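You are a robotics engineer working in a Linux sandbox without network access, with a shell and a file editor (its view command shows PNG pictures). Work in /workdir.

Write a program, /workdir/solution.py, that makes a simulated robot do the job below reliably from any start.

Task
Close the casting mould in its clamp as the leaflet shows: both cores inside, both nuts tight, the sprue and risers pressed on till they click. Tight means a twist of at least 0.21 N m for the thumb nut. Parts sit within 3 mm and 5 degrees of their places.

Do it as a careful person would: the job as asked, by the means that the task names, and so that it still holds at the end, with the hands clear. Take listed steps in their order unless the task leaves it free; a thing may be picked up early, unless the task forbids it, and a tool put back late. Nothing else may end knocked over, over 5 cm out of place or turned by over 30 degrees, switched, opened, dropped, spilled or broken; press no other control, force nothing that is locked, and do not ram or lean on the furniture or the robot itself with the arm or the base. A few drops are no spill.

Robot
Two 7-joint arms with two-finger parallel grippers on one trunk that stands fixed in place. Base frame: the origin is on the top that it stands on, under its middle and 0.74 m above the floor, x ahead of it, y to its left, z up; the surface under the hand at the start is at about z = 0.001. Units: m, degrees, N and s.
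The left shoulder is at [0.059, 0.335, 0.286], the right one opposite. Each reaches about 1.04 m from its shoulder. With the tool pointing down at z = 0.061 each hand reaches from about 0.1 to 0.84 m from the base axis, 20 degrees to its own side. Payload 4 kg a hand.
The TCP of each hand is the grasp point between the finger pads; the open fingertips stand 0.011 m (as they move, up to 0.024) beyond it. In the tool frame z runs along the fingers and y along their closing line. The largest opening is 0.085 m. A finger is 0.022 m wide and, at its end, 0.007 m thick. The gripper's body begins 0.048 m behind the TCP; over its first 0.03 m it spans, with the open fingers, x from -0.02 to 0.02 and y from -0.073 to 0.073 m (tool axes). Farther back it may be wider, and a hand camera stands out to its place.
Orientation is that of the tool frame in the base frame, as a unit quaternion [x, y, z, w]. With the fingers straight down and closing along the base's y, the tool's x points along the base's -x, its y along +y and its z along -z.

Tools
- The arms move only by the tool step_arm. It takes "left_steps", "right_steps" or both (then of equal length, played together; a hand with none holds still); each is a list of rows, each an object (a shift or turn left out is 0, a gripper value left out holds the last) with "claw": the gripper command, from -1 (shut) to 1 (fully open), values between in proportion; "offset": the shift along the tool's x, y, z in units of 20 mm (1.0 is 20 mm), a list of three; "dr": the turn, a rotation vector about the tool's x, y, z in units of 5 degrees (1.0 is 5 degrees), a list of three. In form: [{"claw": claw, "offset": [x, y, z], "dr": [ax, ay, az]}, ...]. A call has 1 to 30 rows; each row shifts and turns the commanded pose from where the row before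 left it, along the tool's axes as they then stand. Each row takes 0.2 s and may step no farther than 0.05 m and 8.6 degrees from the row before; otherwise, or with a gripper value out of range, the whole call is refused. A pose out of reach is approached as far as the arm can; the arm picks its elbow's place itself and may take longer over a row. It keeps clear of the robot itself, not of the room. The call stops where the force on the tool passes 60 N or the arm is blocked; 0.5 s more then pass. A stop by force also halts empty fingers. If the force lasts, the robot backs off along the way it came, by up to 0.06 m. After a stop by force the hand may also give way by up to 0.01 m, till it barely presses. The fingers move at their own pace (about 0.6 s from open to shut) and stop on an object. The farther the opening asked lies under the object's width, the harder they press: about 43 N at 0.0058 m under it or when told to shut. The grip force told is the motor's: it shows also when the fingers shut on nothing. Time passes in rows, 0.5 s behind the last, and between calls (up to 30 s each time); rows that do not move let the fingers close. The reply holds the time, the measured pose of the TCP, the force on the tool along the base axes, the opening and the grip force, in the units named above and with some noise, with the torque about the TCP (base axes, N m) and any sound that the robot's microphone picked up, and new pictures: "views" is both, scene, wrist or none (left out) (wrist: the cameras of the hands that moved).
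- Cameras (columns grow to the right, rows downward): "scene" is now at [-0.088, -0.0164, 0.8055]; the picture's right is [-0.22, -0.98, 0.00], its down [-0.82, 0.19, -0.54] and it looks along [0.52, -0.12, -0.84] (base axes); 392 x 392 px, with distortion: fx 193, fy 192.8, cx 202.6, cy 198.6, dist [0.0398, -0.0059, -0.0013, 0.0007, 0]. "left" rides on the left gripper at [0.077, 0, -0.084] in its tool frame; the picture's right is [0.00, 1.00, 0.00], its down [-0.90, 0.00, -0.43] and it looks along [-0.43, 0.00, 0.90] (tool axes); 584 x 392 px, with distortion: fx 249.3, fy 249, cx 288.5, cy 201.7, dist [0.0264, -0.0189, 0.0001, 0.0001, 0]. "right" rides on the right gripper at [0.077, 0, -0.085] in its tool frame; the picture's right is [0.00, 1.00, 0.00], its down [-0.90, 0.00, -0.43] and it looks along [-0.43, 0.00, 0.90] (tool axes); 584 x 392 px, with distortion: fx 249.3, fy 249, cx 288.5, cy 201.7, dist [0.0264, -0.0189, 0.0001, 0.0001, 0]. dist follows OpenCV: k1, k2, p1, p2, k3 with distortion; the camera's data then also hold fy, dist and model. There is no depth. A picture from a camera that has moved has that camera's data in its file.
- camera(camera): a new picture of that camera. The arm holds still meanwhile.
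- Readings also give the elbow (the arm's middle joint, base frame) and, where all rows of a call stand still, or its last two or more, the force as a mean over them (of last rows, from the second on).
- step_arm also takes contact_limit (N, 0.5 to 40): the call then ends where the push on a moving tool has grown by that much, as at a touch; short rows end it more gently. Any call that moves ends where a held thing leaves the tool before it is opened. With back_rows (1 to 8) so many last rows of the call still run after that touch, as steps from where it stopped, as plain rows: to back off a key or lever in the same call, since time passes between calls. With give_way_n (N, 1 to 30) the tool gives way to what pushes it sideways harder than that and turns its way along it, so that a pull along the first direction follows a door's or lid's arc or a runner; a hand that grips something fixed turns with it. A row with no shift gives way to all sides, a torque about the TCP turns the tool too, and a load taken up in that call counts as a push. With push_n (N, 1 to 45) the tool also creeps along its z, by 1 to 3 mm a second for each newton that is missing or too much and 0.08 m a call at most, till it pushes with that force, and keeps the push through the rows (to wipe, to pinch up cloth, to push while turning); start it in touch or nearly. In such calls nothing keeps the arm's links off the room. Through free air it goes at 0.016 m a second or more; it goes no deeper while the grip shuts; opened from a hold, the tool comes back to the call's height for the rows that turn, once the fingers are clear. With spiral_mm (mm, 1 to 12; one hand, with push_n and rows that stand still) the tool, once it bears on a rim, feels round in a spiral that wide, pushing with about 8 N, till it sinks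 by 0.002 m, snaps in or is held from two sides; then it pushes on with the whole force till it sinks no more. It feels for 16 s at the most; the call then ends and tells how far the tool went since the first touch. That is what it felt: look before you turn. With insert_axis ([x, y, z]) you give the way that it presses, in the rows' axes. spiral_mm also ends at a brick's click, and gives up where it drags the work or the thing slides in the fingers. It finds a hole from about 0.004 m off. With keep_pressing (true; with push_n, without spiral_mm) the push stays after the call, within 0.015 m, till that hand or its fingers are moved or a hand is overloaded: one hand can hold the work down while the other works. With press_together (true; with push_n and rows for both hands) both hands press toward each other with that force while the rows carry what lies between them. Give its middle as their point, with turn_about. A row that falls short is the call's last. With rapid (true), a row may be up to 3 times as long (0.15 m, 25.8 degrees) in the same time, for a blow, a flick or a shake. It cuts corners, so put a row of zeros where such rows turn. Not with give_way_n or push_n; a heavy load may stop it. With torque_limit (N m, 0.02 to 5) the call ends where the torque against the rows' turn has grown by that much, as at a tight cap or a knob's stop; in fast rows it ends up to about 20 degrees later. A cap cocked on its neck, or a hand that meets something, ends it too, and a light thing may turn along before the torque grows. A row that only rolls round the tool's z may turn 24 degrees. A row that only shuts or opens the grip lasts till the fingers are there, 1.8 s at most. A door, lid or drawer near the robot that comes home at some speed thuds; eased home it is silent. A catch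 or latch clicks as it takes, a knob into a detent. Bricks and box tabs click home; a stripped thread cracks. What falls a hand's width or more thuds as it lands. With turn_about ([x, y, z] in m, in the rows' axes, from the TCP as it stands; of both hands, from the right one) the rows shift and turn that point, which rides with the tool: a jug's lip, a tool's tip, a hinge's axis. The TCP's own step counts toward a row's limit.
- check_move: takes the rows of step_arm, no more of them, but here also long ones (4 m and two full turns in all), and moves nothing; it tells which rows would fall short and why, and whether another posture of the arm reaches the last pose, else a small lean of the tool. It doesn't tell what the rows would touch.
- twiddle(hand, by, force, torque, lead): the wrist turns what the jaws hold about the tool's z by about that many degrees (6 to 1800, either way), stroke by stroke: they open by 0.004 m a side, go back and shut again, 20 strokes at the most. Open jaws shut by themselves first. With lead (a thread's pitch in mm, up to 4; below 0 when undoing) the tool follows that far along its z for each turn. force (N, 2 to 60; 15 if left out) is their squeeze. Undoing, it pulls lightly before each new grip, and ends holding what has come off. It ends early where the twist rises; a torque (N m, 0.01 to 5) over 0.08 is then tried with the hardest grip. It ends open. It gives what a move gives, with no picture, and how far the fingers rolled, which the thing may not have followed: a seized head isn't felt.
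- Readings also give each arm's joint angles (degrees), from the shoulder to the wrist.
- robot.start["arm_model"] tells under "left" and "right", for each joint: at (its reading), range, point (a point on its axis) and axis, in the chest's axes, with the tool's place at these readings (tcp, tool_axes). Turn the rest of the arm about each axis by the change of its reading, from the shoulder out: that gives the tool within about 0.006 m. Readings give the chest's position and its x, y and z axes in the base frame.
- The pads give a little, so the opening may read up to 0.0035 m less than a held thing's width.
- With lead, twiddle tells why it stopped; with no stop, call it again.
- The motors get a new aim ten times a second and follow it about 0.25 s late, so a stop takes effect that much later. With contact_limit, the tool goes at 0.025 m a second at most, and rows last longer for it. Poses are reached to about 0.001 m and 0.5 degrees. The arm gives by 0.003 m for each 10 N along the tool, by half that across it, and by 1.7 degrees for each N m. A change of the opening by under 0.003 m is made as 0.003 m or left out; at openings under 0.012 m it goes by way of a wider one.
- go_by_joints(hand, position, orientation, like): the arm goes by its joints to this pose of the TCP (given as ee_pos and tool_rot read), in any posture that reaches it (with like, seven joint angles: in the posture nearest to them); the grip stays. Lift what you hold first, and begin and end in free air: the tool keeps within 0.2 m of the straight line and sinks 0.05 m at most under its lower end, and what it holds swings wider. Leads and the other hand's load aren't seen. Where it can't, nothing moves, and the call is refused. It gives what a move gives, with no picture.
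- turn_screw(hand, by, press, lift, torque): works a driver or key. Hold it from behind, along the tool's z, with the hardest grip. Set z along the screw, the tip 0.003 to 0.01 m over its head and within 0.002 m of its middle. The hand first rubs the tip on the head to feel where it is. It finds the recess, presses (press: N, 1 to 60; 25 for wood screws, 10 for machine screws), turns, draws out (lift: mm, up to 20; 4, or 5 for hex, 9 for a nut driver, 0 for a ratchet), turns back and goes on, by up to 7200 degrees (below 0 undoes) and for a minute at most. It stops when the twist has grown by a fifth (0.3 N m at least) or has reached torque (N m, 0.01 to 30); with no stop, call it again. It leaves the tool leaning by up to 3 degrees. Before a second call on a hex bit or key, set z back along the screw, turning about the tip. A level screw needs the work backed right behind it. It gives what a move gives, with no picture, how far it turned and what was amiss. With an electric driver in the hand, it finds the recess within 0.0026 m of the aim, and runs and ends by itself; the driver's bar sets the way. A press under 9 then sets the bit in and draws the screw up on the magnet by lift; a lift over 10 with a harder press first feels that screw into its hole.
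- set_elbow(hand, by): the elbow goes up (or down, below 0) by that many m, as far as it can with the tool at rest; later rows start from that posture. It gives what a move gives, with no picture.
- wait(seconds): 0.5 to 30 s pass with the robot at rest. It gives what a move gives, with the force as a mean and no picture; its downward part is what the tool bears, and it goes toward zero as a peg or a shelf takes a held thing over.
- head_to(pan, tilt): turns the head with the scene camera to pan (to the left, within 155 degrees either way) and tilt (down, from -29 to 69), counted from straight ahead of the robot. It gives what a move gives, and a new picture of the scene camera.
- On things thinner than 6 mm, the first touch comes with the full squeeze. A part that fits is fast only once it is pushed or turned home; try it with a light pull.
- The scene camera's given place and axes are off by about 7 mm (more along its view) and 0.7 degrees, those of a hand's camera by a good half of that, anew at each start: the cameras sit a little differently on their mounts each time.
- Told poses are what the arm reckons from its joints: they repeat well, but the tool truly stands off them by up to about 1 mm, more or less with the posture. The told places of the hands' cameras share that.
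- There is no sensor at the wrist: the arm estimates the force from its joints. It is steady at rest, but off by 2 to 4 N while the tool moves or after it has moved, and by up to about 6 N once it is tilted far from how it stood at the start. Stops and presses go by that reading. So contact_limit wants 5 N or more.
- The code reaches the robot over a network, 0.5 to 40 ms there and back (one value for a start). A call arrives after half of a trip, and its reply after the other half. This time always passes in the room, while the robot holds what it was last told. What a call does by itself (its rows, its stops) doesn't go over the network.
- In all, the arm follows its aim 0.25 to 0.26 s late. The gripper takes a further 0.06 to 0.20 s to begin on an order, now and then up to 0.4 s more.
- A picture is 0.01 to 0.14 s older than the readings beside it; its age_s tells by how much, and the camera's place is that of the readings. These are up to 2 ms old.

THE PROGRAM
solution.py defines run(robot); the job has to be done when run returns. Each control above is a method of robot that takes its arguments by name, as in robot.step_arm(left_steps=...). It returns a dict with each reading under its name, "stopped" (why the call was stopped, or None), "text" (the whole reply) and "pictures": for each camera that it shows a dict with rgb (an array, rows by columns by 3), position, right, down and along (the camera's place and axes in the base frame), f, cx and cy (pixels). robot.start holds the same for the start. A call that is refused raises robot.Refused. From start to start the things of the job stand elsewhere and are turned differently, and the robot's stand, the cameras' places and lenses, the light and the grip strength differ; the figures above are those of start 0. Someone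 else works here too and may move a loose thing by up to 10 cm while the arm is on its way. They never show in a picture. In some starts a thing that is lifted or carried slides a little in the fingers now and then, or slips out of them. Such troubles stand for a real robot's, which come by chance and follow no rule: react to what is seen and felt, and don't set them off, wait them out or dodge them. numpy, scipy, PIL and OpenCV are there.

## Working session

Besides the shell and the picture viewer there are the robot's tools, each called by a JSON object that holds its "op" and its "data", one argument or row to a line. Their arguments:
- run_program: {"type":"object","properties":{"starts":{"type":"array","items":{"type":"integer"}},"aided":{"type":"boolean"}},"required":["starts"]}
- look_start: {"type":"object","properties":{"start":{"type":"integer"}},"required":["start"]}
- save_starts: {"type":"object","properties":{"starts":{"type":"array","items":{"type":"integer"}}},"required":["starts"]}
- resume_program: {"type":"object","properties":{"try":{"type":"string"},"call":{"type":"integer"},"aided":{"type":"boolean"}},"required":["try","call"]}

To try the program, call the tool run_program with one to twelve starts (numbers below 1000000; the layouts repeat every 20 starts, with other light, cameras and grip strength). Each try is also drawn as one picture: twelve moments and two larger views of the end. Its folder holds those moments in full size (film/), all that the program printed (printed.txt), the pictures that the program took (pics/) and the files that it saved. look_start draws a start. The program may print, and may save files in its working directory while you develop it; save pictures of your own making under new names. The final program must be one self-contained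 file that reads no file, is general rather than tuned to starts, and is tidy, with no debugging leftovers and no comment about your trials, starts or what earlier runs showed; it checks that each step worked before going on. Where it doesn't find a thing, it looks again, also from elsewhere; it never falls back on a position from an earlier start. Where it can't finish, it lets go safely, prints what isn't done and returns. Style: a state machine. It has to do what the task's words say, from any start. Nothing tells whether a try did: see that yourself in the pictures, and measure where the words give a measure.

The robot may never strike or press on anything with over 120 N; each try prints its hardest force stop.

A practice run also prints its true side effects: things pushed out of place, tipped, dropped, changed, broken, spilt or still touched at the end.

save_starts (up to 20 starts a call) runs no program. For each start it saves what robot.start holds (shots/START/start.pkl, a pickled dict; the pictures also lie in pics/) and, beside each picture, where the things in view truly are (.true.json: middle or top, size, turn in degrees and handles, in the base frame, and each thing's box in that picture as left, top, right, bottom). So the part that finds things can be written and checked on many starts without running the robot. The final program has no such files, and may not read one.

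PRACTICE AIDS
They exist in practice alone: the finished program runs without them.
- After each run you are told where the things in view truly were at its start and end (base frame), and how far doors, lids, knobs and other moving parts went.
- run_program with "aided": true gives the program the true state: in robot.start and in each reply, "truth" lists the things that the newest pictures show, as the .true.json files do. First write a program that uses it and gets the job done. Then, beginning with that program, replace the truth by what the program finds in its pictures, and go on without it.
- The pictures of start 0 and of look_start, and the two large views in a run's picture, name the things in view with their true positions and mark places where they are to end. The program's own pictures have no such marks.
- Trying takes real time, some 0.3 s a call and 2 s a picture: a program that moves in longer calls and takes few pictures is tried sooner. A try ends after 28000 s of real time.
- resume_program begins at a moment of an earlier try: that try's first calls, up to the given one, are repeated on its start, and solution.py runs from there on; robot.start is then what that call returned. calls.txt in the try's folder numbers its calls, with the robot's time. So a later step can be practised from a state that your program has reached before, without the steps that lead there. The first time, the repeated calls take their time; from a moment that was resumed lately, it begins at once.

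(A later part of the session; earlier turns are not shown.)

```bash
        for pose in [start, *arm.line(start, goal, 0.012)]:
            lack = 0.012 - self.wary.headroom(apply(pose, points), 10)
            level = max(level, pose[2, 3] + lack if lack > 0 else 0)
        return [shifted(pose, UP * max(0, level - pose[2, 3])) for pose in (start, goal)] + [goal]

    def tightness(self, tool, opening):
        if lean(tool) < 160:
            return self.wary.tightness(tool, opening)
        tips = apply(tool, np.vstack(fingers(opening).hulls[::2]))
        return self.known.tightness(tool, opening) + self.beyond_mat(tips) / MM

    def free_poses(self, thing, pitch):
        """Poses of the thing on free spots of the mat, each with a cost for the way there."""
        spots = self.area(-0.03, 0.025)
        spots = spots[self.known.space(spots) > 0.03 + thing.part.height / 2]
        rest = resting(thing.part, frame(pitch=pitch))
        turns = [frame(yaw=yaw) @ rest for yaw in range(0, 360, 30)]
        return [(shifted(turn, spot), 100 * np.linalg.norm(spot - thing.middle)) for spot in spots for turn in turns]

    def handy_poses(self, thing):
        """Free poses in which the thing, resting as it does, can be turned up easily."""
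        poses = self.free_poses(thing, min(thing.part.pitches, key=lambda pitch: abs(pitch - lean(thing.pose))))
        grasp = leaning_grasp(Thing(thing.part, poses[0][0]), 45) if poses else None
        rated = [(pose, cost + 3 * min(arm.strain(pose @ grasp) for arm in self.arms)) for pose, cost in poses]
        return [(pose, cost) for pose, cost in rated
                if cost < np.inf and self.wary.tightness(pose @ grasp, thing.part.width + 24 * MM) == 0]

    def best_move(self, thing, grasps, goals, active):
        """The cheapest move that the arm can make among the grasps and goals, or None."""
        picks, width = [], thing.part.width
        for grasp, cost in grasps:
            tool = thing.pose @ grasp
            strains = [arm.strain(tool) + (40 if arm is not active else 0) for arm in self.arms]
            if min(strains) < np.inf:
                tight, opening = min((self.tightness(tool, width + gap) + extra, width + gap)
                                     for gap, extra in ((14 * MM, 0), (7 * MM, 30)))
                picks += [Move(arm, grasp, opening, cost + tight + strain + arm.detour(arm.pose, tool))
                          for arm, strain in zip(self.arms, strains) if tight + strain < np.inf]
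        picks = sorted(picks, key=lambda pick: pick.cost)[:8000 // max(len(goals), 1)]
        moves = [replace(pick, goal=goal, cost=pick.cost + cost + pick.arm.strain(goal @ pick.grasp)
                         + pick.arm.detour(thing.pose @ pick.grasp, goal @ pick.grasp))
                 for pick in picks for goal, cost in goals]
        clear = []
        for move in sorted(moves, key=lambda move: move.cost):
            if move.cost == np.inf or len(clear) >= 6 and move.cost > clear[5].cost:
                break
            move.cost += self.tightness(move.goal @ move.grasp, width + 9 * MM)
            if move.cost < np.inf:
                clear = sorted(clear + [move], key=lambda move: move.cost)
        for move in clear[:12]:
            arm, pick, load = move.arm, thing.pose @ move.grasp, apply(inv(move.grasp), thing.part.shape.skin)
            way = self.route(arm, arm.pose, pick, move.opening)
            if arm.can_move(way + self.route(arm, pick, move.goal @ move.grasp, width, load)):
                return move
        return None

    def plan(self, thing, seat, active):
        """The next move for the thing: into its seat, up onto its foot, or to a handier place."""
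        self.update(but=thing)
        part = thing.part
        if thing.upright:
            move = self.best_move(thing, top_grasps(thing), [(seat @ turn, 0) for turn in part.symmetries], active)
            if move:
                return replace(move, into_seat=True)
            return self.best_move(thing, top_grasps(thing), self.free_poses(thing, 0), active)
        alike = [np.eye(4)] if thing.lying else part.symmetries
        for tilt in (45, 35, 55):
            for turn in alike:
                thing_now = Thing(part, thing.pose @ turn)
                goals = self.free_poses(thing, 0 if thing.lying else part.pitches[1])
                move = self.best_move(thing_now, [(leaning_grasp(thing_now, tilt), 0)], goals, active)
                if move:
                    return replace(move, grasp=turn @ move.grasp, goal=move.goal @ inv(turn))
        return self.best_move(thing, top_grasps(thing), self.handy_poses(thing), active)
E
python3 - <<'E'
s=open('s50_arm.py').read()
s=s.replace('''    def line(self''','''    def detour(self, start, goal):
        """A cost for how far the wrist has to turn."""
        return abs(self.polar(goal)[2] - self.polar(start)[2]) / 12

    def line(self''')
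open('s50_arm.py','w').write(s)
E
cat > s70_job.py <<'E'


# ---------------------------------------------------------------- the job

@dataclass
class Step:
    """A step of the leaflet. Lengths are in mm."""
    part: Part
    base: int          # the earlier step whose part carries it; 0 is the clamp
    seat: tuple        # its foot in that part's frame
    entry: float       # how far over the seat it first meets something
    proud: float = 0   # how far over the seat it stops until it is screwed or pressed home


STEPS = [
    None,
    Step(LOWER, 0, (0, 0, 10), 6),
    Step(CORE, 1, (12, 0, 12), 6),
    Step(CORE, 1, (-12, 0, 12), 6),
    Step(UPPER, 1, (0, 0, 19.5), 12),
    Step(BAR, 0, (0, 0, 58), 23.3),
    Step(NUT, 0, (58, 0, 68), 13.3, 8),
    Step(NUT, 0, (-58, 0, 68), 13.3, 8),
    Step(SPRUE, 5, (0, 0, 10), 8),
    Step(RISER, 5, (27, 0, 10), 7),
    Step(RISER, 5, (-27, 0, 10), 7),
]
PITCH = 1.25 * MM
TIGHT = 0.4      # N m at which the tightening stops, well over the 0.21 that is asked
MAX_TROUBLES = 10


class Job:
    """The state machine. Each state is a method that returns the next state.

    prepare -> find_clamp -> survey -> examine -> approach -> grasp -> carry
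    carry -> set_down -> examine      (a part that first has to be moved or stood up)
    carry -> align -> insert or press -> release -> check -> next_step
    next_step -> survey, run_down -> tighten, or finish
    Any trouble leads to recover, and too much of it at one step to give_up.
    """

    def __init__(self, robot):
        self.robot = robot
        readings = dict(robot.start)
        self.arms = [Arm(robot, readings, name) for name in ("left", "right")]
        self.arm = self.arms[0]
        self.bench = None
        self.target = None      # the loose thing being worked on
        self.move = None        # what is to be done with it
        self.views = []         # close views of it
        self.held = None        # its pose in the tool frame while it is held
        self.doubted = []       # places where a close look did not find what the survey saw
        self.nuts_tight = False
        self.troubles = 0

    def run(self):
        state = self.prepare
        while state:
            try:
                state = state()
            except (Trouble, self.robot.Refused) as trouble:
                self.troubles += 1
                print(f"{state.__name__}: {trouble}")
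                if state == self.give_up:
                    break
                state = self.recover if self.troubles < MAX_TROUBLES else self.give_up
        self.report()

    # ------------------------------------------------------------ helpers

    @property
    def step(self):
        return STEPS[len(self.bench.built)]

    def seat_on(self, base):
        return base @ frame(np.array(self.step.seat) * MM)

    @property
    def seat(self):
        return self.seat_on(self.bench.built[self.step.base].pose)

    def travel(self, goal):
        load = None if self.held is None else apply(self.held, self.target.part.shape.skin)
        self.arm.move(self.bench.route(self.arm, self.arm.pose, goal, self.arm.read("opening"), load))

    def use(self, arm):
        """Work with this arm from now on; the other one waits out of its way."""
        if arm is not self.arm:
            self.travel(self.arm.rest)
            self.arm = arm

    def look_from(self, pose_for):
        """Take a picture from the pose, with the arm at work unless the other is much better placed."""
        arm = min(self.arms, key=lambda arm: arm.strain(pose_for(arm)) + (40 if arm is not self.arm else 0))
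        if arm.strain(pose_for(arm)) == np.inf:
            return None
        self.use(arm)
        self.travel(pose_for(arm))
        return arm.look()

    def gripping(self):
        """Whether the jaws are pressing on something as wide as the part."""
        missing = self.target.part.width - self.arm.read("opening")
        return -2 * MM < missing < 4.5 * MM and self.arm.read("finger_force") > 5

    def watch_held(self):
        """Look where the part sits in the fingers now."""
        if not self.gripping():
            raise Trouble(f"the {self.target.part.name} is not between the fingers")
        view, part = self.arm.look(), self.target.part
        if part.soft:
            part = replace(part, shape=part.shape.narrowed(self.arm.read("opening") / part.width))
        self.held, score = find_held(view, part, self.held, bodies(self.bench.built))
        if score < 0.25:
            raise Trouble(f"cannot make out how the {part.name} sits in the fingers")
        return view

    def height_over_seat(self):
        return (self.arm.pose @ self.held)[2, 3] - self.seat[2, 3]

    def let_go(self):
        self.arm.grip(self.target.part.width + 9 * MM)
        self.held = None

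    # ------------------------------------------------------------ states: getting one's bearings

    def prepare(self):
        for arm in self.arms:
            arm.grip(0.085)
            arm.go_home()
        return self.find_clamp

    def find_clamp(self):
        for arm, x, y in zip(self.arms * 3, (0.33, 0.33, 0.3, 0.3, 0.4, 0.4), (0, 0, 0.15, -0.15, 0.1, -0.1)):
            self.arm = arm
            arm.move([tool_pose([x, y, 0.33], 180)])
            found = distinct(search(arm.look(), CLAMP, grid(x - 0.18, x + 0.18, y - 0.3, y + 0.3, 4 * MM)))
            for clamp in found[:2]:
                if clamp.score > 0.3 and self.calibrate(clamp.pose):
                    return self.next_step
            arm.move([arm.rest])
        raise Trouble("the clamp is nowhere to be seen")

    def calibrate(self, clamp):
        """Measure the mat, then each hand's camera on the bare clamp. Tells whether it is the clamp."""
        clamp = frame([*clamp[:2, 3], TABLE], heading(clamp))
        self.arm.move([tool_pose(clamp[:3, 3] + [-0.02, 0, 0.32], 180)])
        edges = find_mat(self.arm.look(), Bench.square(clamp))
        if edges is None:
            return False
        self.bench = Bench(self.arms, clamp, edges)
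        for arm in sorted(self.arms, key=lambda arm: arm is not self.arm):
            self.use(arm)
            views = []
            for twist, height in ((50, 0.15), (135, 0.12), (225, 0.15), (310, 0.12))[::-arm.side]:
                self.travel(arm.above(clamp[:3, 3] + UP * height, twist) @ frame([-0.02, 0, 0]))
                views.append(arm.look())
            arm.mount, clamp, support = fit_mount(views, clamp)
            if support < 0.5:
                self.bench = None
                return False
        self.bench = Bench(self.arms, clamp, edges)
        return True

    def next_step(self):
        built = self.bench.built
        if not self.nuts_tight and sum(thing.part is NUT for thing in built) == 2:
            return self.run_down
        return self.survey if len(built) < len(STEPS) else self.finish

    def survey(self):
        """Find the loose parts, looking from further places until the next one shows."""
        bench, wanted = self.bench, self.step.part
        needed = [step.part for step in STEPS[len(bench.built):]]
        vantages = [(-0.02, 0, 0.32, 180), (-0.04, 0.16, 0.22, 180), (-0.04, -0.16, 0.22, 180),
                    (0.03, 0.16, 0.22, 90), (0.03, -0.16, 0.22, 270), (-0.1, 0, 0.22, 180),
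                    (0, 0.3, 0.25, 180), (0, -0.3, 0.25, 180)]
        self.arm.grip(0.085)
        found = []
        for number, (x, y, z, yaw) in enumerate(vantages):
            view = self.look_from(lambda arm: tool_pose(apply(bench.centre, [x, y, z]), yaw))
            if view is None:
                continue
            self.arm.grip(0.085)
            places = bench.places(bench.area(0.16 if number else 0.05, 3 * MM))
            for part in dict.fromkeys(needed):
                for thing in search(view, part, places, bodies(bench.built)):
                    doubts = sum(np.linalg.norm(thing.middle - place) < 0.02 for place in self.doubted)
                    thing.score -= 4 * bench.beyond_mat(thing.middle) + 0.2 * doubts
                    found.append(thing)
            found = distinct(found)
            bench.loose = [thing for thing in found if thing.score > 0.25]
            bench.update()
            choices = [thing for thing in found if thing.part is wanted]
            if choices and choices[0].score > 0.5 - 0.08 * number:
                self.target = choices[0]
                return self.examine
        raise Trouble(f"no {wanted.name} is to be seen")

    def examine(self):
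        """Make sure of the thing from close by, and plan what to do with it."""
        bench, seen = self.bench, self.target
        move = bench.plan(seen, self.seat, self.arm)
        turn = 70 * sum(np.linalg.norm(seen.middle - place) < 0.02 for place in self.doubted)
        arm = move.arm if move else min(self.arms, key=lambda arm: arm.strain(arm.above(seen.middle)))
        twist = arm.polar(seen.pose @ move.grasp)[2] if move else 180
        pose = arm.above(seen.middle + UP * 0.07, 40 + (twist + turn - 40) % 280) @ frame([-0.045, 0, 0])
        if arm.strain(pose) == np.inf:
            pose = arm.above(seen.middle + UP * 0.1)
        bench.update()
        self.use(arm)
        arm.grip(seen.part.width + 0.03)
        self.travel(bench.route(arm, pose, pose, arm.read("opening"))[0])
        view = arm.look()
        places = bench.places(grid(-0.03, 0.03, -0.03, 0.03, 2 * MM) + seen.middle)
        rivals = (NUT, SPRUE) if seen.part in (NUT, SPRUE) else (seen.part,)
        found = distinct([thing for part in rivals for thing in search(view, part, places, bodies(bench.built))])
        found = [thing for thing in found if thing.part is seen.part and thing.score > 0.5]
        if not found:
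            self.doubted.append(seen.middle)
            raise Trouble(f"no {seen.part.name} where the survey saw one")
        self.target, self.views = min(found, key=lambda thing: np.linalg.norm(thing.middle - seen.middle)), [view]
        bench.loose = [self.target] + [thing for thing in bench.loose
                                       if thing is not seen and len(distinct([thing, self.target])) == 2]
        self.move = bench.plan(self.target, self.seat, arm)
        if self.move is None:
            self.doubted.append(seen.middle)
            raise Trouble(f"no way to take the {seen.part.name}")
        return self.approach

    # ------------------------------------------------------------ states: taking and carrying

    def approach(self):
        """Bring the open fingers over the thing and look whether it is still there."""
        bench, move, thing = self.bench, self.move, self.target
        bench.update()
        self.use(move.arm)
        self.arm.grip(move.opening)
        tool = thing.pose @ move.grasp
        rise = thing.corners[:, 2].max() + 0.01 - apply(tool, fingers(move.opening).skin)[:, 2].min()
        self.travel(shifted(tool, UP * rise))
        view, covers = self.arm.look(), bodies(bench.built + bench.loose, thing)
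        there = refine([view], thing, (2, 0.5, 0.05, 3), covers, (5, 3, 1.5))
        if there.score < 0.35:
            raise Trouble(f"the {thing.part.name} is no longer where it was")
        both = refine(self.views + [view], there, (1, 1, 0.05, 2), covers)
        thing.pose = (both if both.score > 0.75 * there.score else there).pose
        self.arm.settle(shifted(thing.pose @ move.grasp, UP * rise), tolerance=0.7 * MM, tries=2)
        return self.grasp

    def grasp(self):
        arm, thing, grasp = self.arm, self.target, self.move.grasp
        depth = (thing.pose @ grasp)[2, 3]
        arm.lift(depth - arm.pose[2, 3], 5 * MM, contact_limit=9)
        if arm.pose[2, 3] > depth + 2 * MM:
            raise Trouble(f"the fingers met something on the way down to the {thing.part.name}")
        arm.grip(0)
        if not self.gripping():
            raise Trouble(f"the fingers missed the {thing.part.name}")
        off = apply(inv(arm.pose), thing.middle) - apply(inv(thing.pose @ grasp), thing.middle)
        self.held = shifted(inv(grasp), off * [1, 0, 1])
        self.bench.loose.remove(thing)
        self.bench.update()
        return self.carry

    def carry(self):
        self.arm.lift(0.015)
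        self.watch_held()
        clearance = 0.008 + (self.step.entry * MM if self.move.into_seat else 0.004)
        self.travel(shifted(self.move.goal @ inv(self.held), UP * clearance))
        return self.align if self.move.into_seat else self.set_down

    def set_down(self):
        """Put the thing on the table at the goal of its move."""
        self.watch_held()
        arm, thing = self.arm, Thing(self.target.part, self.move.goal)
        tool = thing.pose @ inv(self.held)
        arm.settle(shifted(tool, UP * 0.012), tolerance=1.5 * MM, tries=2)
        sunk = max(0, TABLE + 0.5 * MM - apply(tool, fingers(thing.part.width).skin)[:, 2].min())
        arm.lift(tool[2, 3] + sunk - arm.pose[2, 3], 3 * MM, contact_limit=8)
        self.let_go()
        self.target = thing
        self.bench.loose.append(thing)
        return self.examine

    # ------------------------------------------------------------ states: fitting a part

    def align(self):
        """Line the part up over its seat, going by a picture that shows them both."""
        built, step = self.bench.built, self.step
        turn = inv(self.seat) @ self.move.goal
        for _ in range(4):
            before = self.held
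            view = self.watch_held()
            base = built[step.base]
            covers = bodies(built, base) + [(step.part.shape, view.tool @ self.held)]
            base = refine([view], base, (0.6, 0.1, 0.02, 0.5), covers)
            tool = shifted(self.seat_on(base.pose) @ turn @ inv(self.held), UP * (step.entry + 2.5) * MM)
            slid = np.abs(apply(self.held, step.part.shape.hulls[0]) - apply(before, step.part.shape.hulls[0])).max()
            if slid > 2 * MM:
                self.arm.move([shifted(tool, UP * 6 * MM)], 0.01)
                continue
            self.arm.settle(tool, self.held[:3, 3])
            return self.press if step.part in (SPRUE, RISER) else self.insert
        raise Trouble(f"the {step.part.name} keeps shifting in the fingers")

    def insert(self):
        """Lower the part into its seat, feeling for it if it lands on the rim."""
        arm, proud = self.arm, self.step.proud * MM
        arm.lift(proud - 1.5 * MM - self.height_over_seat(), 2 * MM, contact_limit=6)
        if self.height_over_seat() > proud + 1.3 * MM:
            arm.play([{}] * 3, push_n=10, spiral_mm=3)
        if self.height_over_seat() > proud + 1.5 * MM or not self.gripping():
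            raise Trouble(f"the {self.step.part.name} did not go into its seat")
        return self.release

    def press(self):
        arm = self.arm
        arm.lift(-1.5 * MM - self.height_over_seat(), 2 * MM, contact_limit=6)
        print("   press: touch at", self.height_over_seat() / MM)
        for force in (10, 20, 30, 45):
            reply = arm.play([{}] * 4, push_n=force)
            print("   press", force, self.height_over_seat() / MM, reply.get("sound"))
            if "click" in reply["text"]:
                break
        return self.release

    def release(self):
        self.let_go()
        top = self.seat[2, 3] + self.step.part.height + self.step.proud * MM
        self.arm.lift(top + 0.012 - self.arm.pose[2, 3] + fingertip(self.step.part.width), 0.01)
        return self.check

    def check(self):
        """See that the part sits where it should, from a second side if need be."""
        built, step = self.bench.built, self.step
        placed = Thing(step.part, shifted(self.move.goal, UP * step.proud * MM))
        for twist in (None, 110, 250):
            if twist:
                self.travel(self.arm.above(placed.middle + UP * 0.1, twist))
            if sits(self.arm.look(), placed, bodies(built)):
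                built.append(Thing(step.part, shifted(self.seat, UP * step.proud * MM)))
                self.bench.update()
                self.troubles, self.doubted = 0, []
                return self.next_step
        raise Trouble(f"the {step.part.name} does not sit right")

    # ------------------------------------------------------------ states: the nuts

    def over_nut(self, nut, twist):
        return self.arm.above(nut.pose[:3, 3] + UP * (NUT.tips + MM + fingertip(NUT.width)), twist)

    def reach_nut(self, nut):
        """Put the open fingers round the nut, wound back for a stroke, and measure where it is."""
        self.arm.grip(NUT.width + 9 * MM)
        self.bench.update(but=nut)
        self.travel(shifted(self.over_nut(nut, 315), UP * 0.02))
        self.measure_nut(nut)
        self.arm.settle(shifted(self.over_nut(nut, 315), UP * 0.015), tolerance=0.5 * MM, tries=2)
        self.arm.lift(-0.015, 5 * MM, contact_limit=9)

    def measure_nut(self, nut):
        view, covers = self.arm.look(), bodies(self.bench.built, nut)
        tries = [refine([view], Thing(NUT, nut.pose @ frame(yaw=yaw)), (0.3, 3, 0.05, 10), covers, (5, 3, 2, 1.5))
                 for yaw in (0, 10, 20)]
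        best = max(tries, key=lambda thing: thing.score)
        if best.score < 0.25:
            raise Trouble("a nut is not where it should be")
        nut.pose[2, 3] = best.pose[2, 3]

    def turn_nut(self, nut, angle, squeeze, speed):
        """One stroke from where the fingers are. Tells how far it went and whether the twist stopped it."""
        arm = self.arm
        arm.grip(NUT.width - squeeze)
        if not NUT.width - 3 * MM < arm.read("opening") < NUT.width + 2.5 * MM:
            raise Trouble("the fingers missed the nut")
        twist, count = arm.polar(arm.pose)[2], int(angle / speed) + 1
        row = {"dr": [0, 0, angle / count / 5], "offset": [0, 0, PITCH * angle / count / 360 / 0.02]}
        stopped = arm.play([row] * count, torque_limit=TIGHT)["stopped"]
        turned = twist - arm.polar(arm.pose)[2]
        arm.grip(NUT.width + 9 * MM)
        nut.pose[2, 3] -= PITCH * turned / 360
        return turned, bool(stopped)

    def wind_back(self, nut):
        back = 315 - self.arm.polar(self.arm.pose)[2]
        count = int(abs(back) / 23) + 1
        self.arm.play([{"dr": [0, 0, -back / count / 5]}] * count)
        self.arm.settle(self.over_nut(nut, 315), tolerance=0.6 * MM, tries=2)

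    def run_down(self):
        """Spin both nuts down to just over the bar, so that neither levers it up."""
        nuts = [thing for thing in self.bench.built if thing.part is NUT]
        level = self.bench.built[0].pose[2, 3] + (STEPS[6].seat[2] + 0.9) * MM
        self.use(min(self.arms, key=lambda arm: max(arm.strain(arm.above(nut.middle)) for nut in nuts)
                     + (10 if arm is not self.arm else 0)))
        for nut in nuts[::-1]:
            self.reach_nut(nut)
            for _ in range(5):
                start = nut.pose[2, 3]
                if start < level + 0.15 * MM:
                    break
                for _ in range(4):
                    angle = min(270, 30 * round((nut.pose[2, 3] - level) / PITCH * 12))
                    if angle <= 0:
                        break
                    self.turn_nut(nut, angle, 3 * MM, 23)
                    self.wind_back(nut)
                reckoned = nut.pose[2, 3]
                self.measure_nut(nut)
                if start - nut.pose[2, 3] < 0.5 * (start - reckoned) - 0.4 * MM:
                    raise Trouble("a nut does not go down its thread")
            self.arm.lift(0.025)
        return self.tighten

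    def tighten(self):
        """Turn the nuts by turns until each twice in a row stands the twist without giving."""
        nuts = [thing for thing in self.bench.built if thing.part is NUT]
        firm = 0
        for turn in range(24):
            nut = nuts[turn % 2]
            self.reach_nut(nut)
            turned, stopped = self.turn_nut(nut, 120 if turn else 60, NUT.width, 10)
            if stopped:
                again, stopped = self.turn_nut(nut, 60, NUT.width, 5)
                stopped = stopped and again < 30
            self.arm.lift(0.025)
            firm = firm + 1 if stopped else 0
            if firm >= 2 and turned < 45:
                self.nuts_tight = True
                self.bench.update()
                return self.next_step
        raise Trouble("the nuts do not come tight")

    # ------------------------------------------------------------ states: trouble and the end

    def recover(self):
        """Get clear, try again with what is still held or put it back, and take a fresh look."""
        arm = self.arm
        if self.bench is None:
            return self.prepare
        if self.held is not None and self.gripping():
            arm.lift(max(0.01, (self.step.entry + 8) * MM - self.height_over_seat()) if self.move.into_seat else 0.01)
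            if self.move.into_seat and self.troubles % 3:
                return self.carry
            self.move = replace(self.move, goal=self.target.pose, into_seat=False)
            return self.carry
        self.held = None
        arm.grip(min(0.085, arm.read("opening") + 8 * MM))
        arm.lift(0.04)
        self.bench.update()
        return self.next_step

    def finish(self):
        self.travel(self.arm.rest)
        return None

    def give_up(self):
        """Put down what is held and take the hand away."""
        if self.held is not None:
            self.travel(shifted(self.target.pose @ inv(self.held), UP * 0.015))
            self.arm.lift(-0.015, 3 * MM, contact_limit=8)
            self.let_go()
        self.arm.lift(0.04)
        self.arm.go_home()
        return None

    def report(self):
        done = len(self.bench.built) if self.bench else 1
        missing = [f"{step.part.name} not fitted" for step in STEPS[done:]] + ["nuts not tight"] * (not self.nuts_tight)
        print("Not done: " + "; ".join(missing) if missing else "The mould is closed.")


def run(robot):
    Job(robot).run()
E
cat >> s35_find.py <<'E'


def fit_mount(views, clamp):
    """From views all round the clamp: the correction of the camera's told pose, and the clamp's pose."""
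    mount = np.eye(4)

    def moved(x):
        return clamp @ nudge([x[6], x[7], 0, 0, 0, x[8]])

    for shape, reaches in ((PLATE, (12, 8, 5, 3)), (CLAMP.shape, (3, 2, 1.5))):
        x, support = fit(lambda x: [(view, shape, moved(x), view.told @ mount @ nudge(x)) for view in views],
                         [4 * MM] * 3 + [0.4] * 3 + [5 * MM, 5 * MM, 3], reaches)
        mount, clamp = mount @ nudge(x), moved(x)
    return mount, clamp, support


def sits(view, thing, covers):
    """Whether the view shows the thing at its pose, well within what the job allows."""
    seen = refine([view], thing, (1.5, 1.5, 1.0, 2), covers, (4, 2, 1.5))
    off = np.linalg.norm(seen.middle - thing.middle)
    return seen.score > 0.3 and off < 2.3 * MM and lean(seen.pose) < 3.5
E
cat > x_debug.py <<'E'


# ================================================================ DEV ONLY
import pickle, time, os, traceback
np.set_printoptions(precision=2, suppress=True, linewidth=200)
DBG = dict(n=0, job=None, state='', last=None)
def _log(*a):
    j = DBG['job']; print('%6.1f' % j.arms[0].readings['t'], *a, flush=True)
def _pose(p):
    return '[%.1f %.1f %.1f] y%.1f l%.1f' % (*(p[:3, 3] * 1e3), tool_yaw(p), lean(p))
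def _mark(view, part, pose):
    if hasattr(view, 'file'):
        view.items.append((part.name, pose)); _save(view)
def _save(v):
    pickle.dump(dict(rgb=v.rgb, focal=v.focal, centre=v.centre, dist=v.dist, told=v.told, camera=v.camera, tool=v.tool, opening=v.opening, items=v.items, truth=v.truth), open(v.file, 'wb'))
_look = Arm.look
def look(self):
    v = _look(self); v.file = 'v%03d_%s_%s.pkl' % (DBG['n'], DBG['state'], self.name[0]); DBG['n'] += 1
    v.items = []; v.opening = self.read('opening'); v.truth = self.readings.get('truth'); _save(v); DBG['last'] = v; return v
Arm.look = look
_call = Arm.call
def call(self, method, **kw):
    r = _call(self, method, **kw)
    opts = {k: v for k, v in kw.items() if k in ('contact_limit', 'push_n', 'spiral_mm', 'torque_limit', 'give_way_n')}
    extra = [l[:200] for l in r['text'].split('\n') if not l.startswith(('left_', 'right_', 'chest', 'head', 't:')) and 'joints allow' not in l] if method != 'camera' else []
    if opts or r['stopped'] or r.get('sound'):
        _log('     ', opts, _pose(self.pose), 'F', self.read('force'), 'T', self.read('ft_torque'), 'op', self.read('opening'), self.read('finger_force'), ' | '.join(e.split('; the commanded')[0] for e in extra))
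    return r
Arm.call = call
_can = Arm.can_move
def can(self, goals):
    ok = _can(self, goals)
    if not ok: _log('      cannot', self.name)
    return ok
Arm.can_move = can
_find_held = find_held
def find_held(view, part, held, covers):
    h, s = _find_held(view, part, held, covers); _mark(view, part, view.tool @ h)
    _log('    held %.2f' % s, h[:3, 3] * 1e3, 'change', (h[:3, 3] - held[:3, 3]) * 1e3, turn_between(np.eye(4), h @ inv(held)), view.file[:4]); return h, s
_refine = refine
def refine(views, thing, spread, *a, **k):
    r = _refine(views, thing, spread, *a, **k)
    if not DBG.get('quiet'):
        _log('    fit %s %.2f' % (thing.part.name[:5], r.score), _pose(r.pose), 'moved', (r.middle - thing.middle) * 1e3, views[-1].file[:4]); _mark(views[-1], thing.part, r.pose)
    return r
_search = search
def search(*a, **k):
    DBG['quiet'] = True; r = _search(*a, **k); DBG['quiet'] = False; return r
_fit_mount = fit_mount
def fit_mount(views, clamp):
    r = _fit_mount(views, clamp); _log('    mount', r[0][:3, 3] * 1e3, turn_between(np.eye(4), r[0]), _pose(r[1]), '%.2f' % r[2]); return r
def _dump(j):
    b = j.bench
    pickle.dump(dict(mounts=[a.mount for a in j.arms], arm=j.arms.index(j.arm), edges=(b.near, b.far, b.right, b.left), built=[(t.part.name, t.pose) for t in b.built], tight=j.nuts_tight), open('state_%07.1f.pkl' % j.arms[0].readings['t'], 'wb'))
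def _restore(j, f):
    d = pickle.load(open(f, 'rb')); P = {p.name: p for p in (CLAMP, LOWER, CORE, UPPER, BAR, NUT, SPRUE, RISER)}
    for a, m in zip(j.arms, d['mounts']): a.mount = m
    j.arm = j.arms[d['arm']]; j.bench = Bench(j.arms, d['built'][0][1], d['edges']); j.bench.built = [Thing(P[n], p) for n, p in d['built']]; j.bench.update(); j.nuts_tight = d['tight']
def _wrap(name):
    f = getattr(Job, name)
    def g(self):
        DBG['state'] = name; t0 = time.process_time()
        if name == 'next_step': _dump(self)
        else: _log(name, self.arm.name[0], self.step.part.name if self.bench and len(self.bench.built) < len(STEPS) else '')
        r = f(self)
        if name == 'find_clamp': _log('    mat', np.array([self.bench.near, self.bench.far, self.bench.right, self.bench.left]) * 1e3)
        if name == 'survey':
            _log('    loose', ', '.join('%s %.2f (%.0f %.0f) l%.0f' % (t.part.name[:5], t.score, *t.middle[:2] * 1e3, lean(t.pose)) for t in self.bench.loose), 'cpu %.1f' % (time.process_time() - t0))
            for t in self.bench.loose: _mark(DBG['last'], t.part, t.pose)
        if name == 'examine':
            m = self.move; _mark(DBG['last'], self.target.part, self.target.pose)
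            _log('    target %.2f' % self.target.score, _pose(self.target.pose), 'plan', m.arm.name[0], 'cost %.0f op %.0f' % (m.cost, m.opening * 1e3), 'tw %.0f>%.0f' % (m.arm.polar(self.target.pose @ m.grasp)[2], m.arm.polar(m.goal @ m.grasp)[2]), 'tilt %.0f' % (180 - lean(self.target.pose @ m.grasp)), 'seat' if m.into_seat else _pose(m.goal), 'cpu %.1f' % (time.process_time() - t0), DBG['last'].file[:4])
        if name in ('insert',): _log('    over seat %.2f' % (self.height_over_seat() * 1e3))
        return r
    g.__name__ = name; setattr(Job, name, g)
for _n in 'prepare find_clamp next_step survey examine approach grasp carry set_down align insert press release check run_down tighten recover finish give_up'.split():
    _wrap(_n)
RESUME = None
def run(robot):
    j = DBG['job'] = Job(robot)
    if RESUME:
        _restore(j, RESUME); j.prepare = j.next_step
    j.run()
E
cat > build.sh <<'E'
#!/bin/bash
# usage: build.sh final | dev [state.pkl]
cd /workdir/dev
cat s[0-9]*.py > ../solution.py
if [ "$1" != final ]; then cat x_debug.py >> ../solution.py; [ -n "$2" ] && echo "RESUME = '$2'" >> ../solution.py; fi
cd ..; python3 -c "import solution" && wc -l solution.py
E
chmod +x build.sh; ./build.sh dev; sed -i "s/d.get('opening',0.05))/d.get('opening',0.05))/; s/('s10_geom','s20_parts','s30_view')/('s10_geom','s20_parts','s30_view')/" show.py
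cd ..; python3 - <<'E'
import pickle,numpy as np
import solution as s
Am,Ac,Lm,Lc,placed,loose=pickle.load(open('runs/012_start0/state2.pkl','rb'))
built=[('clamp',Ac)]+[(n,Ac@p) for n,p in placed]
print([b[0] for b in built])
pickle.dump(dict(mounts=[s.nudge([-.0009,.0024,.006,.07,.08,.1]),Am],arm=0,edges=(-.16,.155,-.22,.22),built=built,tight=True),open('dev/st012.pkl','wb'))
E
dev/build.sh dev /workdir/dev/st012.pkl; tail -1 runs/012_start0/calls.txt; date
```

```text
1535 solution.py
['clamp', 'lower mould half', 'core', 'core', 'upper mould half', 'clamp bar', 'thumb nut', 'thumb nut']
1536 solution.py
422 636.1 s check_move
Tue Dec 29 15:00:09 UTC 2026
```

```bash
cd /workdir && ls -la dev runs && cat dev/build.sh && wc -l dev/s*.py dev/x_debug.py
```

```text
dev:
total 196
drwxr-xr-x 2 agent agent  4096 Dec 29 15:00 .
drwxr-xr-x 8 agent agent  4096 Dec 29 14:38 ..
-rw-r--r-- 1 agent agent  4492 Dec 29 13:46 ba.py
-rw-r--r-- 1 agent agent  2249 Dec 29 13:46 ba_left.pkl
-rw-r--r-- 1 agent agent  5675 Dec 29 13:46 ba_right.pkl
-rwxr-xr-x 1 agent agent   278 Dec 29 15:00 build.sh
-rw-r--r-- 1 agent agent  2348 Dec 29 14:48 col.py
-rw-r--r-- 1 agent agent  2136 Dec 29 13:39 lib0.py
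-rw-r--r-- 1 agent agent   328 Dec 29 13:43 lib1.py
-rw-r--r-- 1 agent agent  4845 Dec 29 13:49 meas.py
-rw-r--r-- 1 agent agent  1068 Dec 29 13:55 meas2.py
-rw-r--r-- 1 agent agent  1350 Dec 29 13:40 mont.py
-rw-r--r-- 1 agent agent  6175 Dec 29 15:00 s10_geom.py
-rw-r--r-- 1 agent agent  4445 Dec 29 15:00 s20_parts.py
-rw-r--r-- 1 agent agent  6009 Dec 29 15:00 s30_view.py
-rw-r--r-- 1 agent agent 10321 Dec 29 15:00 s35_find.py
-rw-r--r-- 1 agent agent  2239 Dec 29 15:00 s40_terrain.py
-rw-r--r-- 1 agent agent  7142 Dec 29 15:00 s50_arm.py
-rw-r--r-- 1 agent agent  8487 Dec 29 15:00 s60_plan.py
-rw-r--r-- 1 agent agent 21968 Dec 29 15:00 s70_job.py
-rw-r--r-- 1 agent agent  1956 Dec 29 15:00 show.py
-rw-r--r-- 1 agent agent  1942 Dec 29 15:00 st012.pkl
-rw-r--r-- 1 agent agent  1815 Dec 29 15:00 tfind.py
-rw-r--r-- 1 agent agent  5759 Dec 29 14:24 x_base.py
-rw-r--r-- 1 agent agent  1228 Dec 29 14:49 x_data.py
-rw-r--r-- 1 agent agent  5162 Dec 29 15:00 x_debug.py
-rw-r--r-- 1 agent agent  2334 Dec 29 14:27 x_nut.py
-rw-r--r-- 1 agent agent  7434 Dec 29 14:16 x_phys.py
-rw-r--r-- 1 agent agent  6514 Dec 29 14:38 x_tip.py

runs:
total 64
drwxr-xr-x 16 agent agent 4096 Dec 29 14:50 .
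drwxr-xr-x  8 agent agent 4096 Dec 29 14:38 ..
drwxr-xr-x  3 agent agent 4096 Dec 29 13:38 002_start1
drwxr-xr-x  4 agent agent 4096 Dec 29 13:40 003_start0
drwxr-xr-x  4 agent agent 4096 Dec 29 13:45 004_start0
drwxr-xr-x  4 agent agent 4096 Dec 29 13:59 005_start0
drwxr-xr-x  4 agent agent 4096 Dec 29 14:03 006_start0
drwxr-xr-x  4 agent agent 4096 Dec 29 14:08 007_start0
drwxr-xr-x  4 agent agent 4096 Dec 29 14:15 008_start0
drwxr-xr-x  4 agent agent 4096 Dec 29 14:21 009_start0
drwxr-xr-x  4 agent agent 4096 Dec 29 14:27 010_start0
drwxr-xr-x  4 agent agent 4096 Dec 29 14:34 011_start0
drwxr-xr-x  4 agent agent 4096 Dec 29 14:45 012_start0
drwxr-xr-x  4 agent agent 4096 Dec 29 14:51 013_start1
drwxr-xr-x  4 agent agent 4096 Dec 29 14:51 013_start14
drwxr-xr-x  4 agent agent 4096 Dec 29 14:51 013_start6
#!/bin/bash
# usage: build.sh final | dev [state.pkl]
cd /workdir/dev
cat s[0-9]*.py > ../solution.py
if [ "$1" != final ]; then cat x_debug.py >> ../solution.py; [ -n "$2" ] && echo "RESUME = '$2'" >> ../solution.py; fi
cd ..; python3 -c "import solution" && wc -l solution.py
  157 dev/s10_geom.py
  118 dev/s20_parts.py
  120 dev/s30_view.py
  220 dev/s35_find.py
   49 dev/s40_terrain.py
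  156 dev/s50_arm.py
  156 dev/s60_plan.py
  476 dev/s70_job.py
   28 dev/show.py
   83 dev/x_debug.py
 1563 total
```

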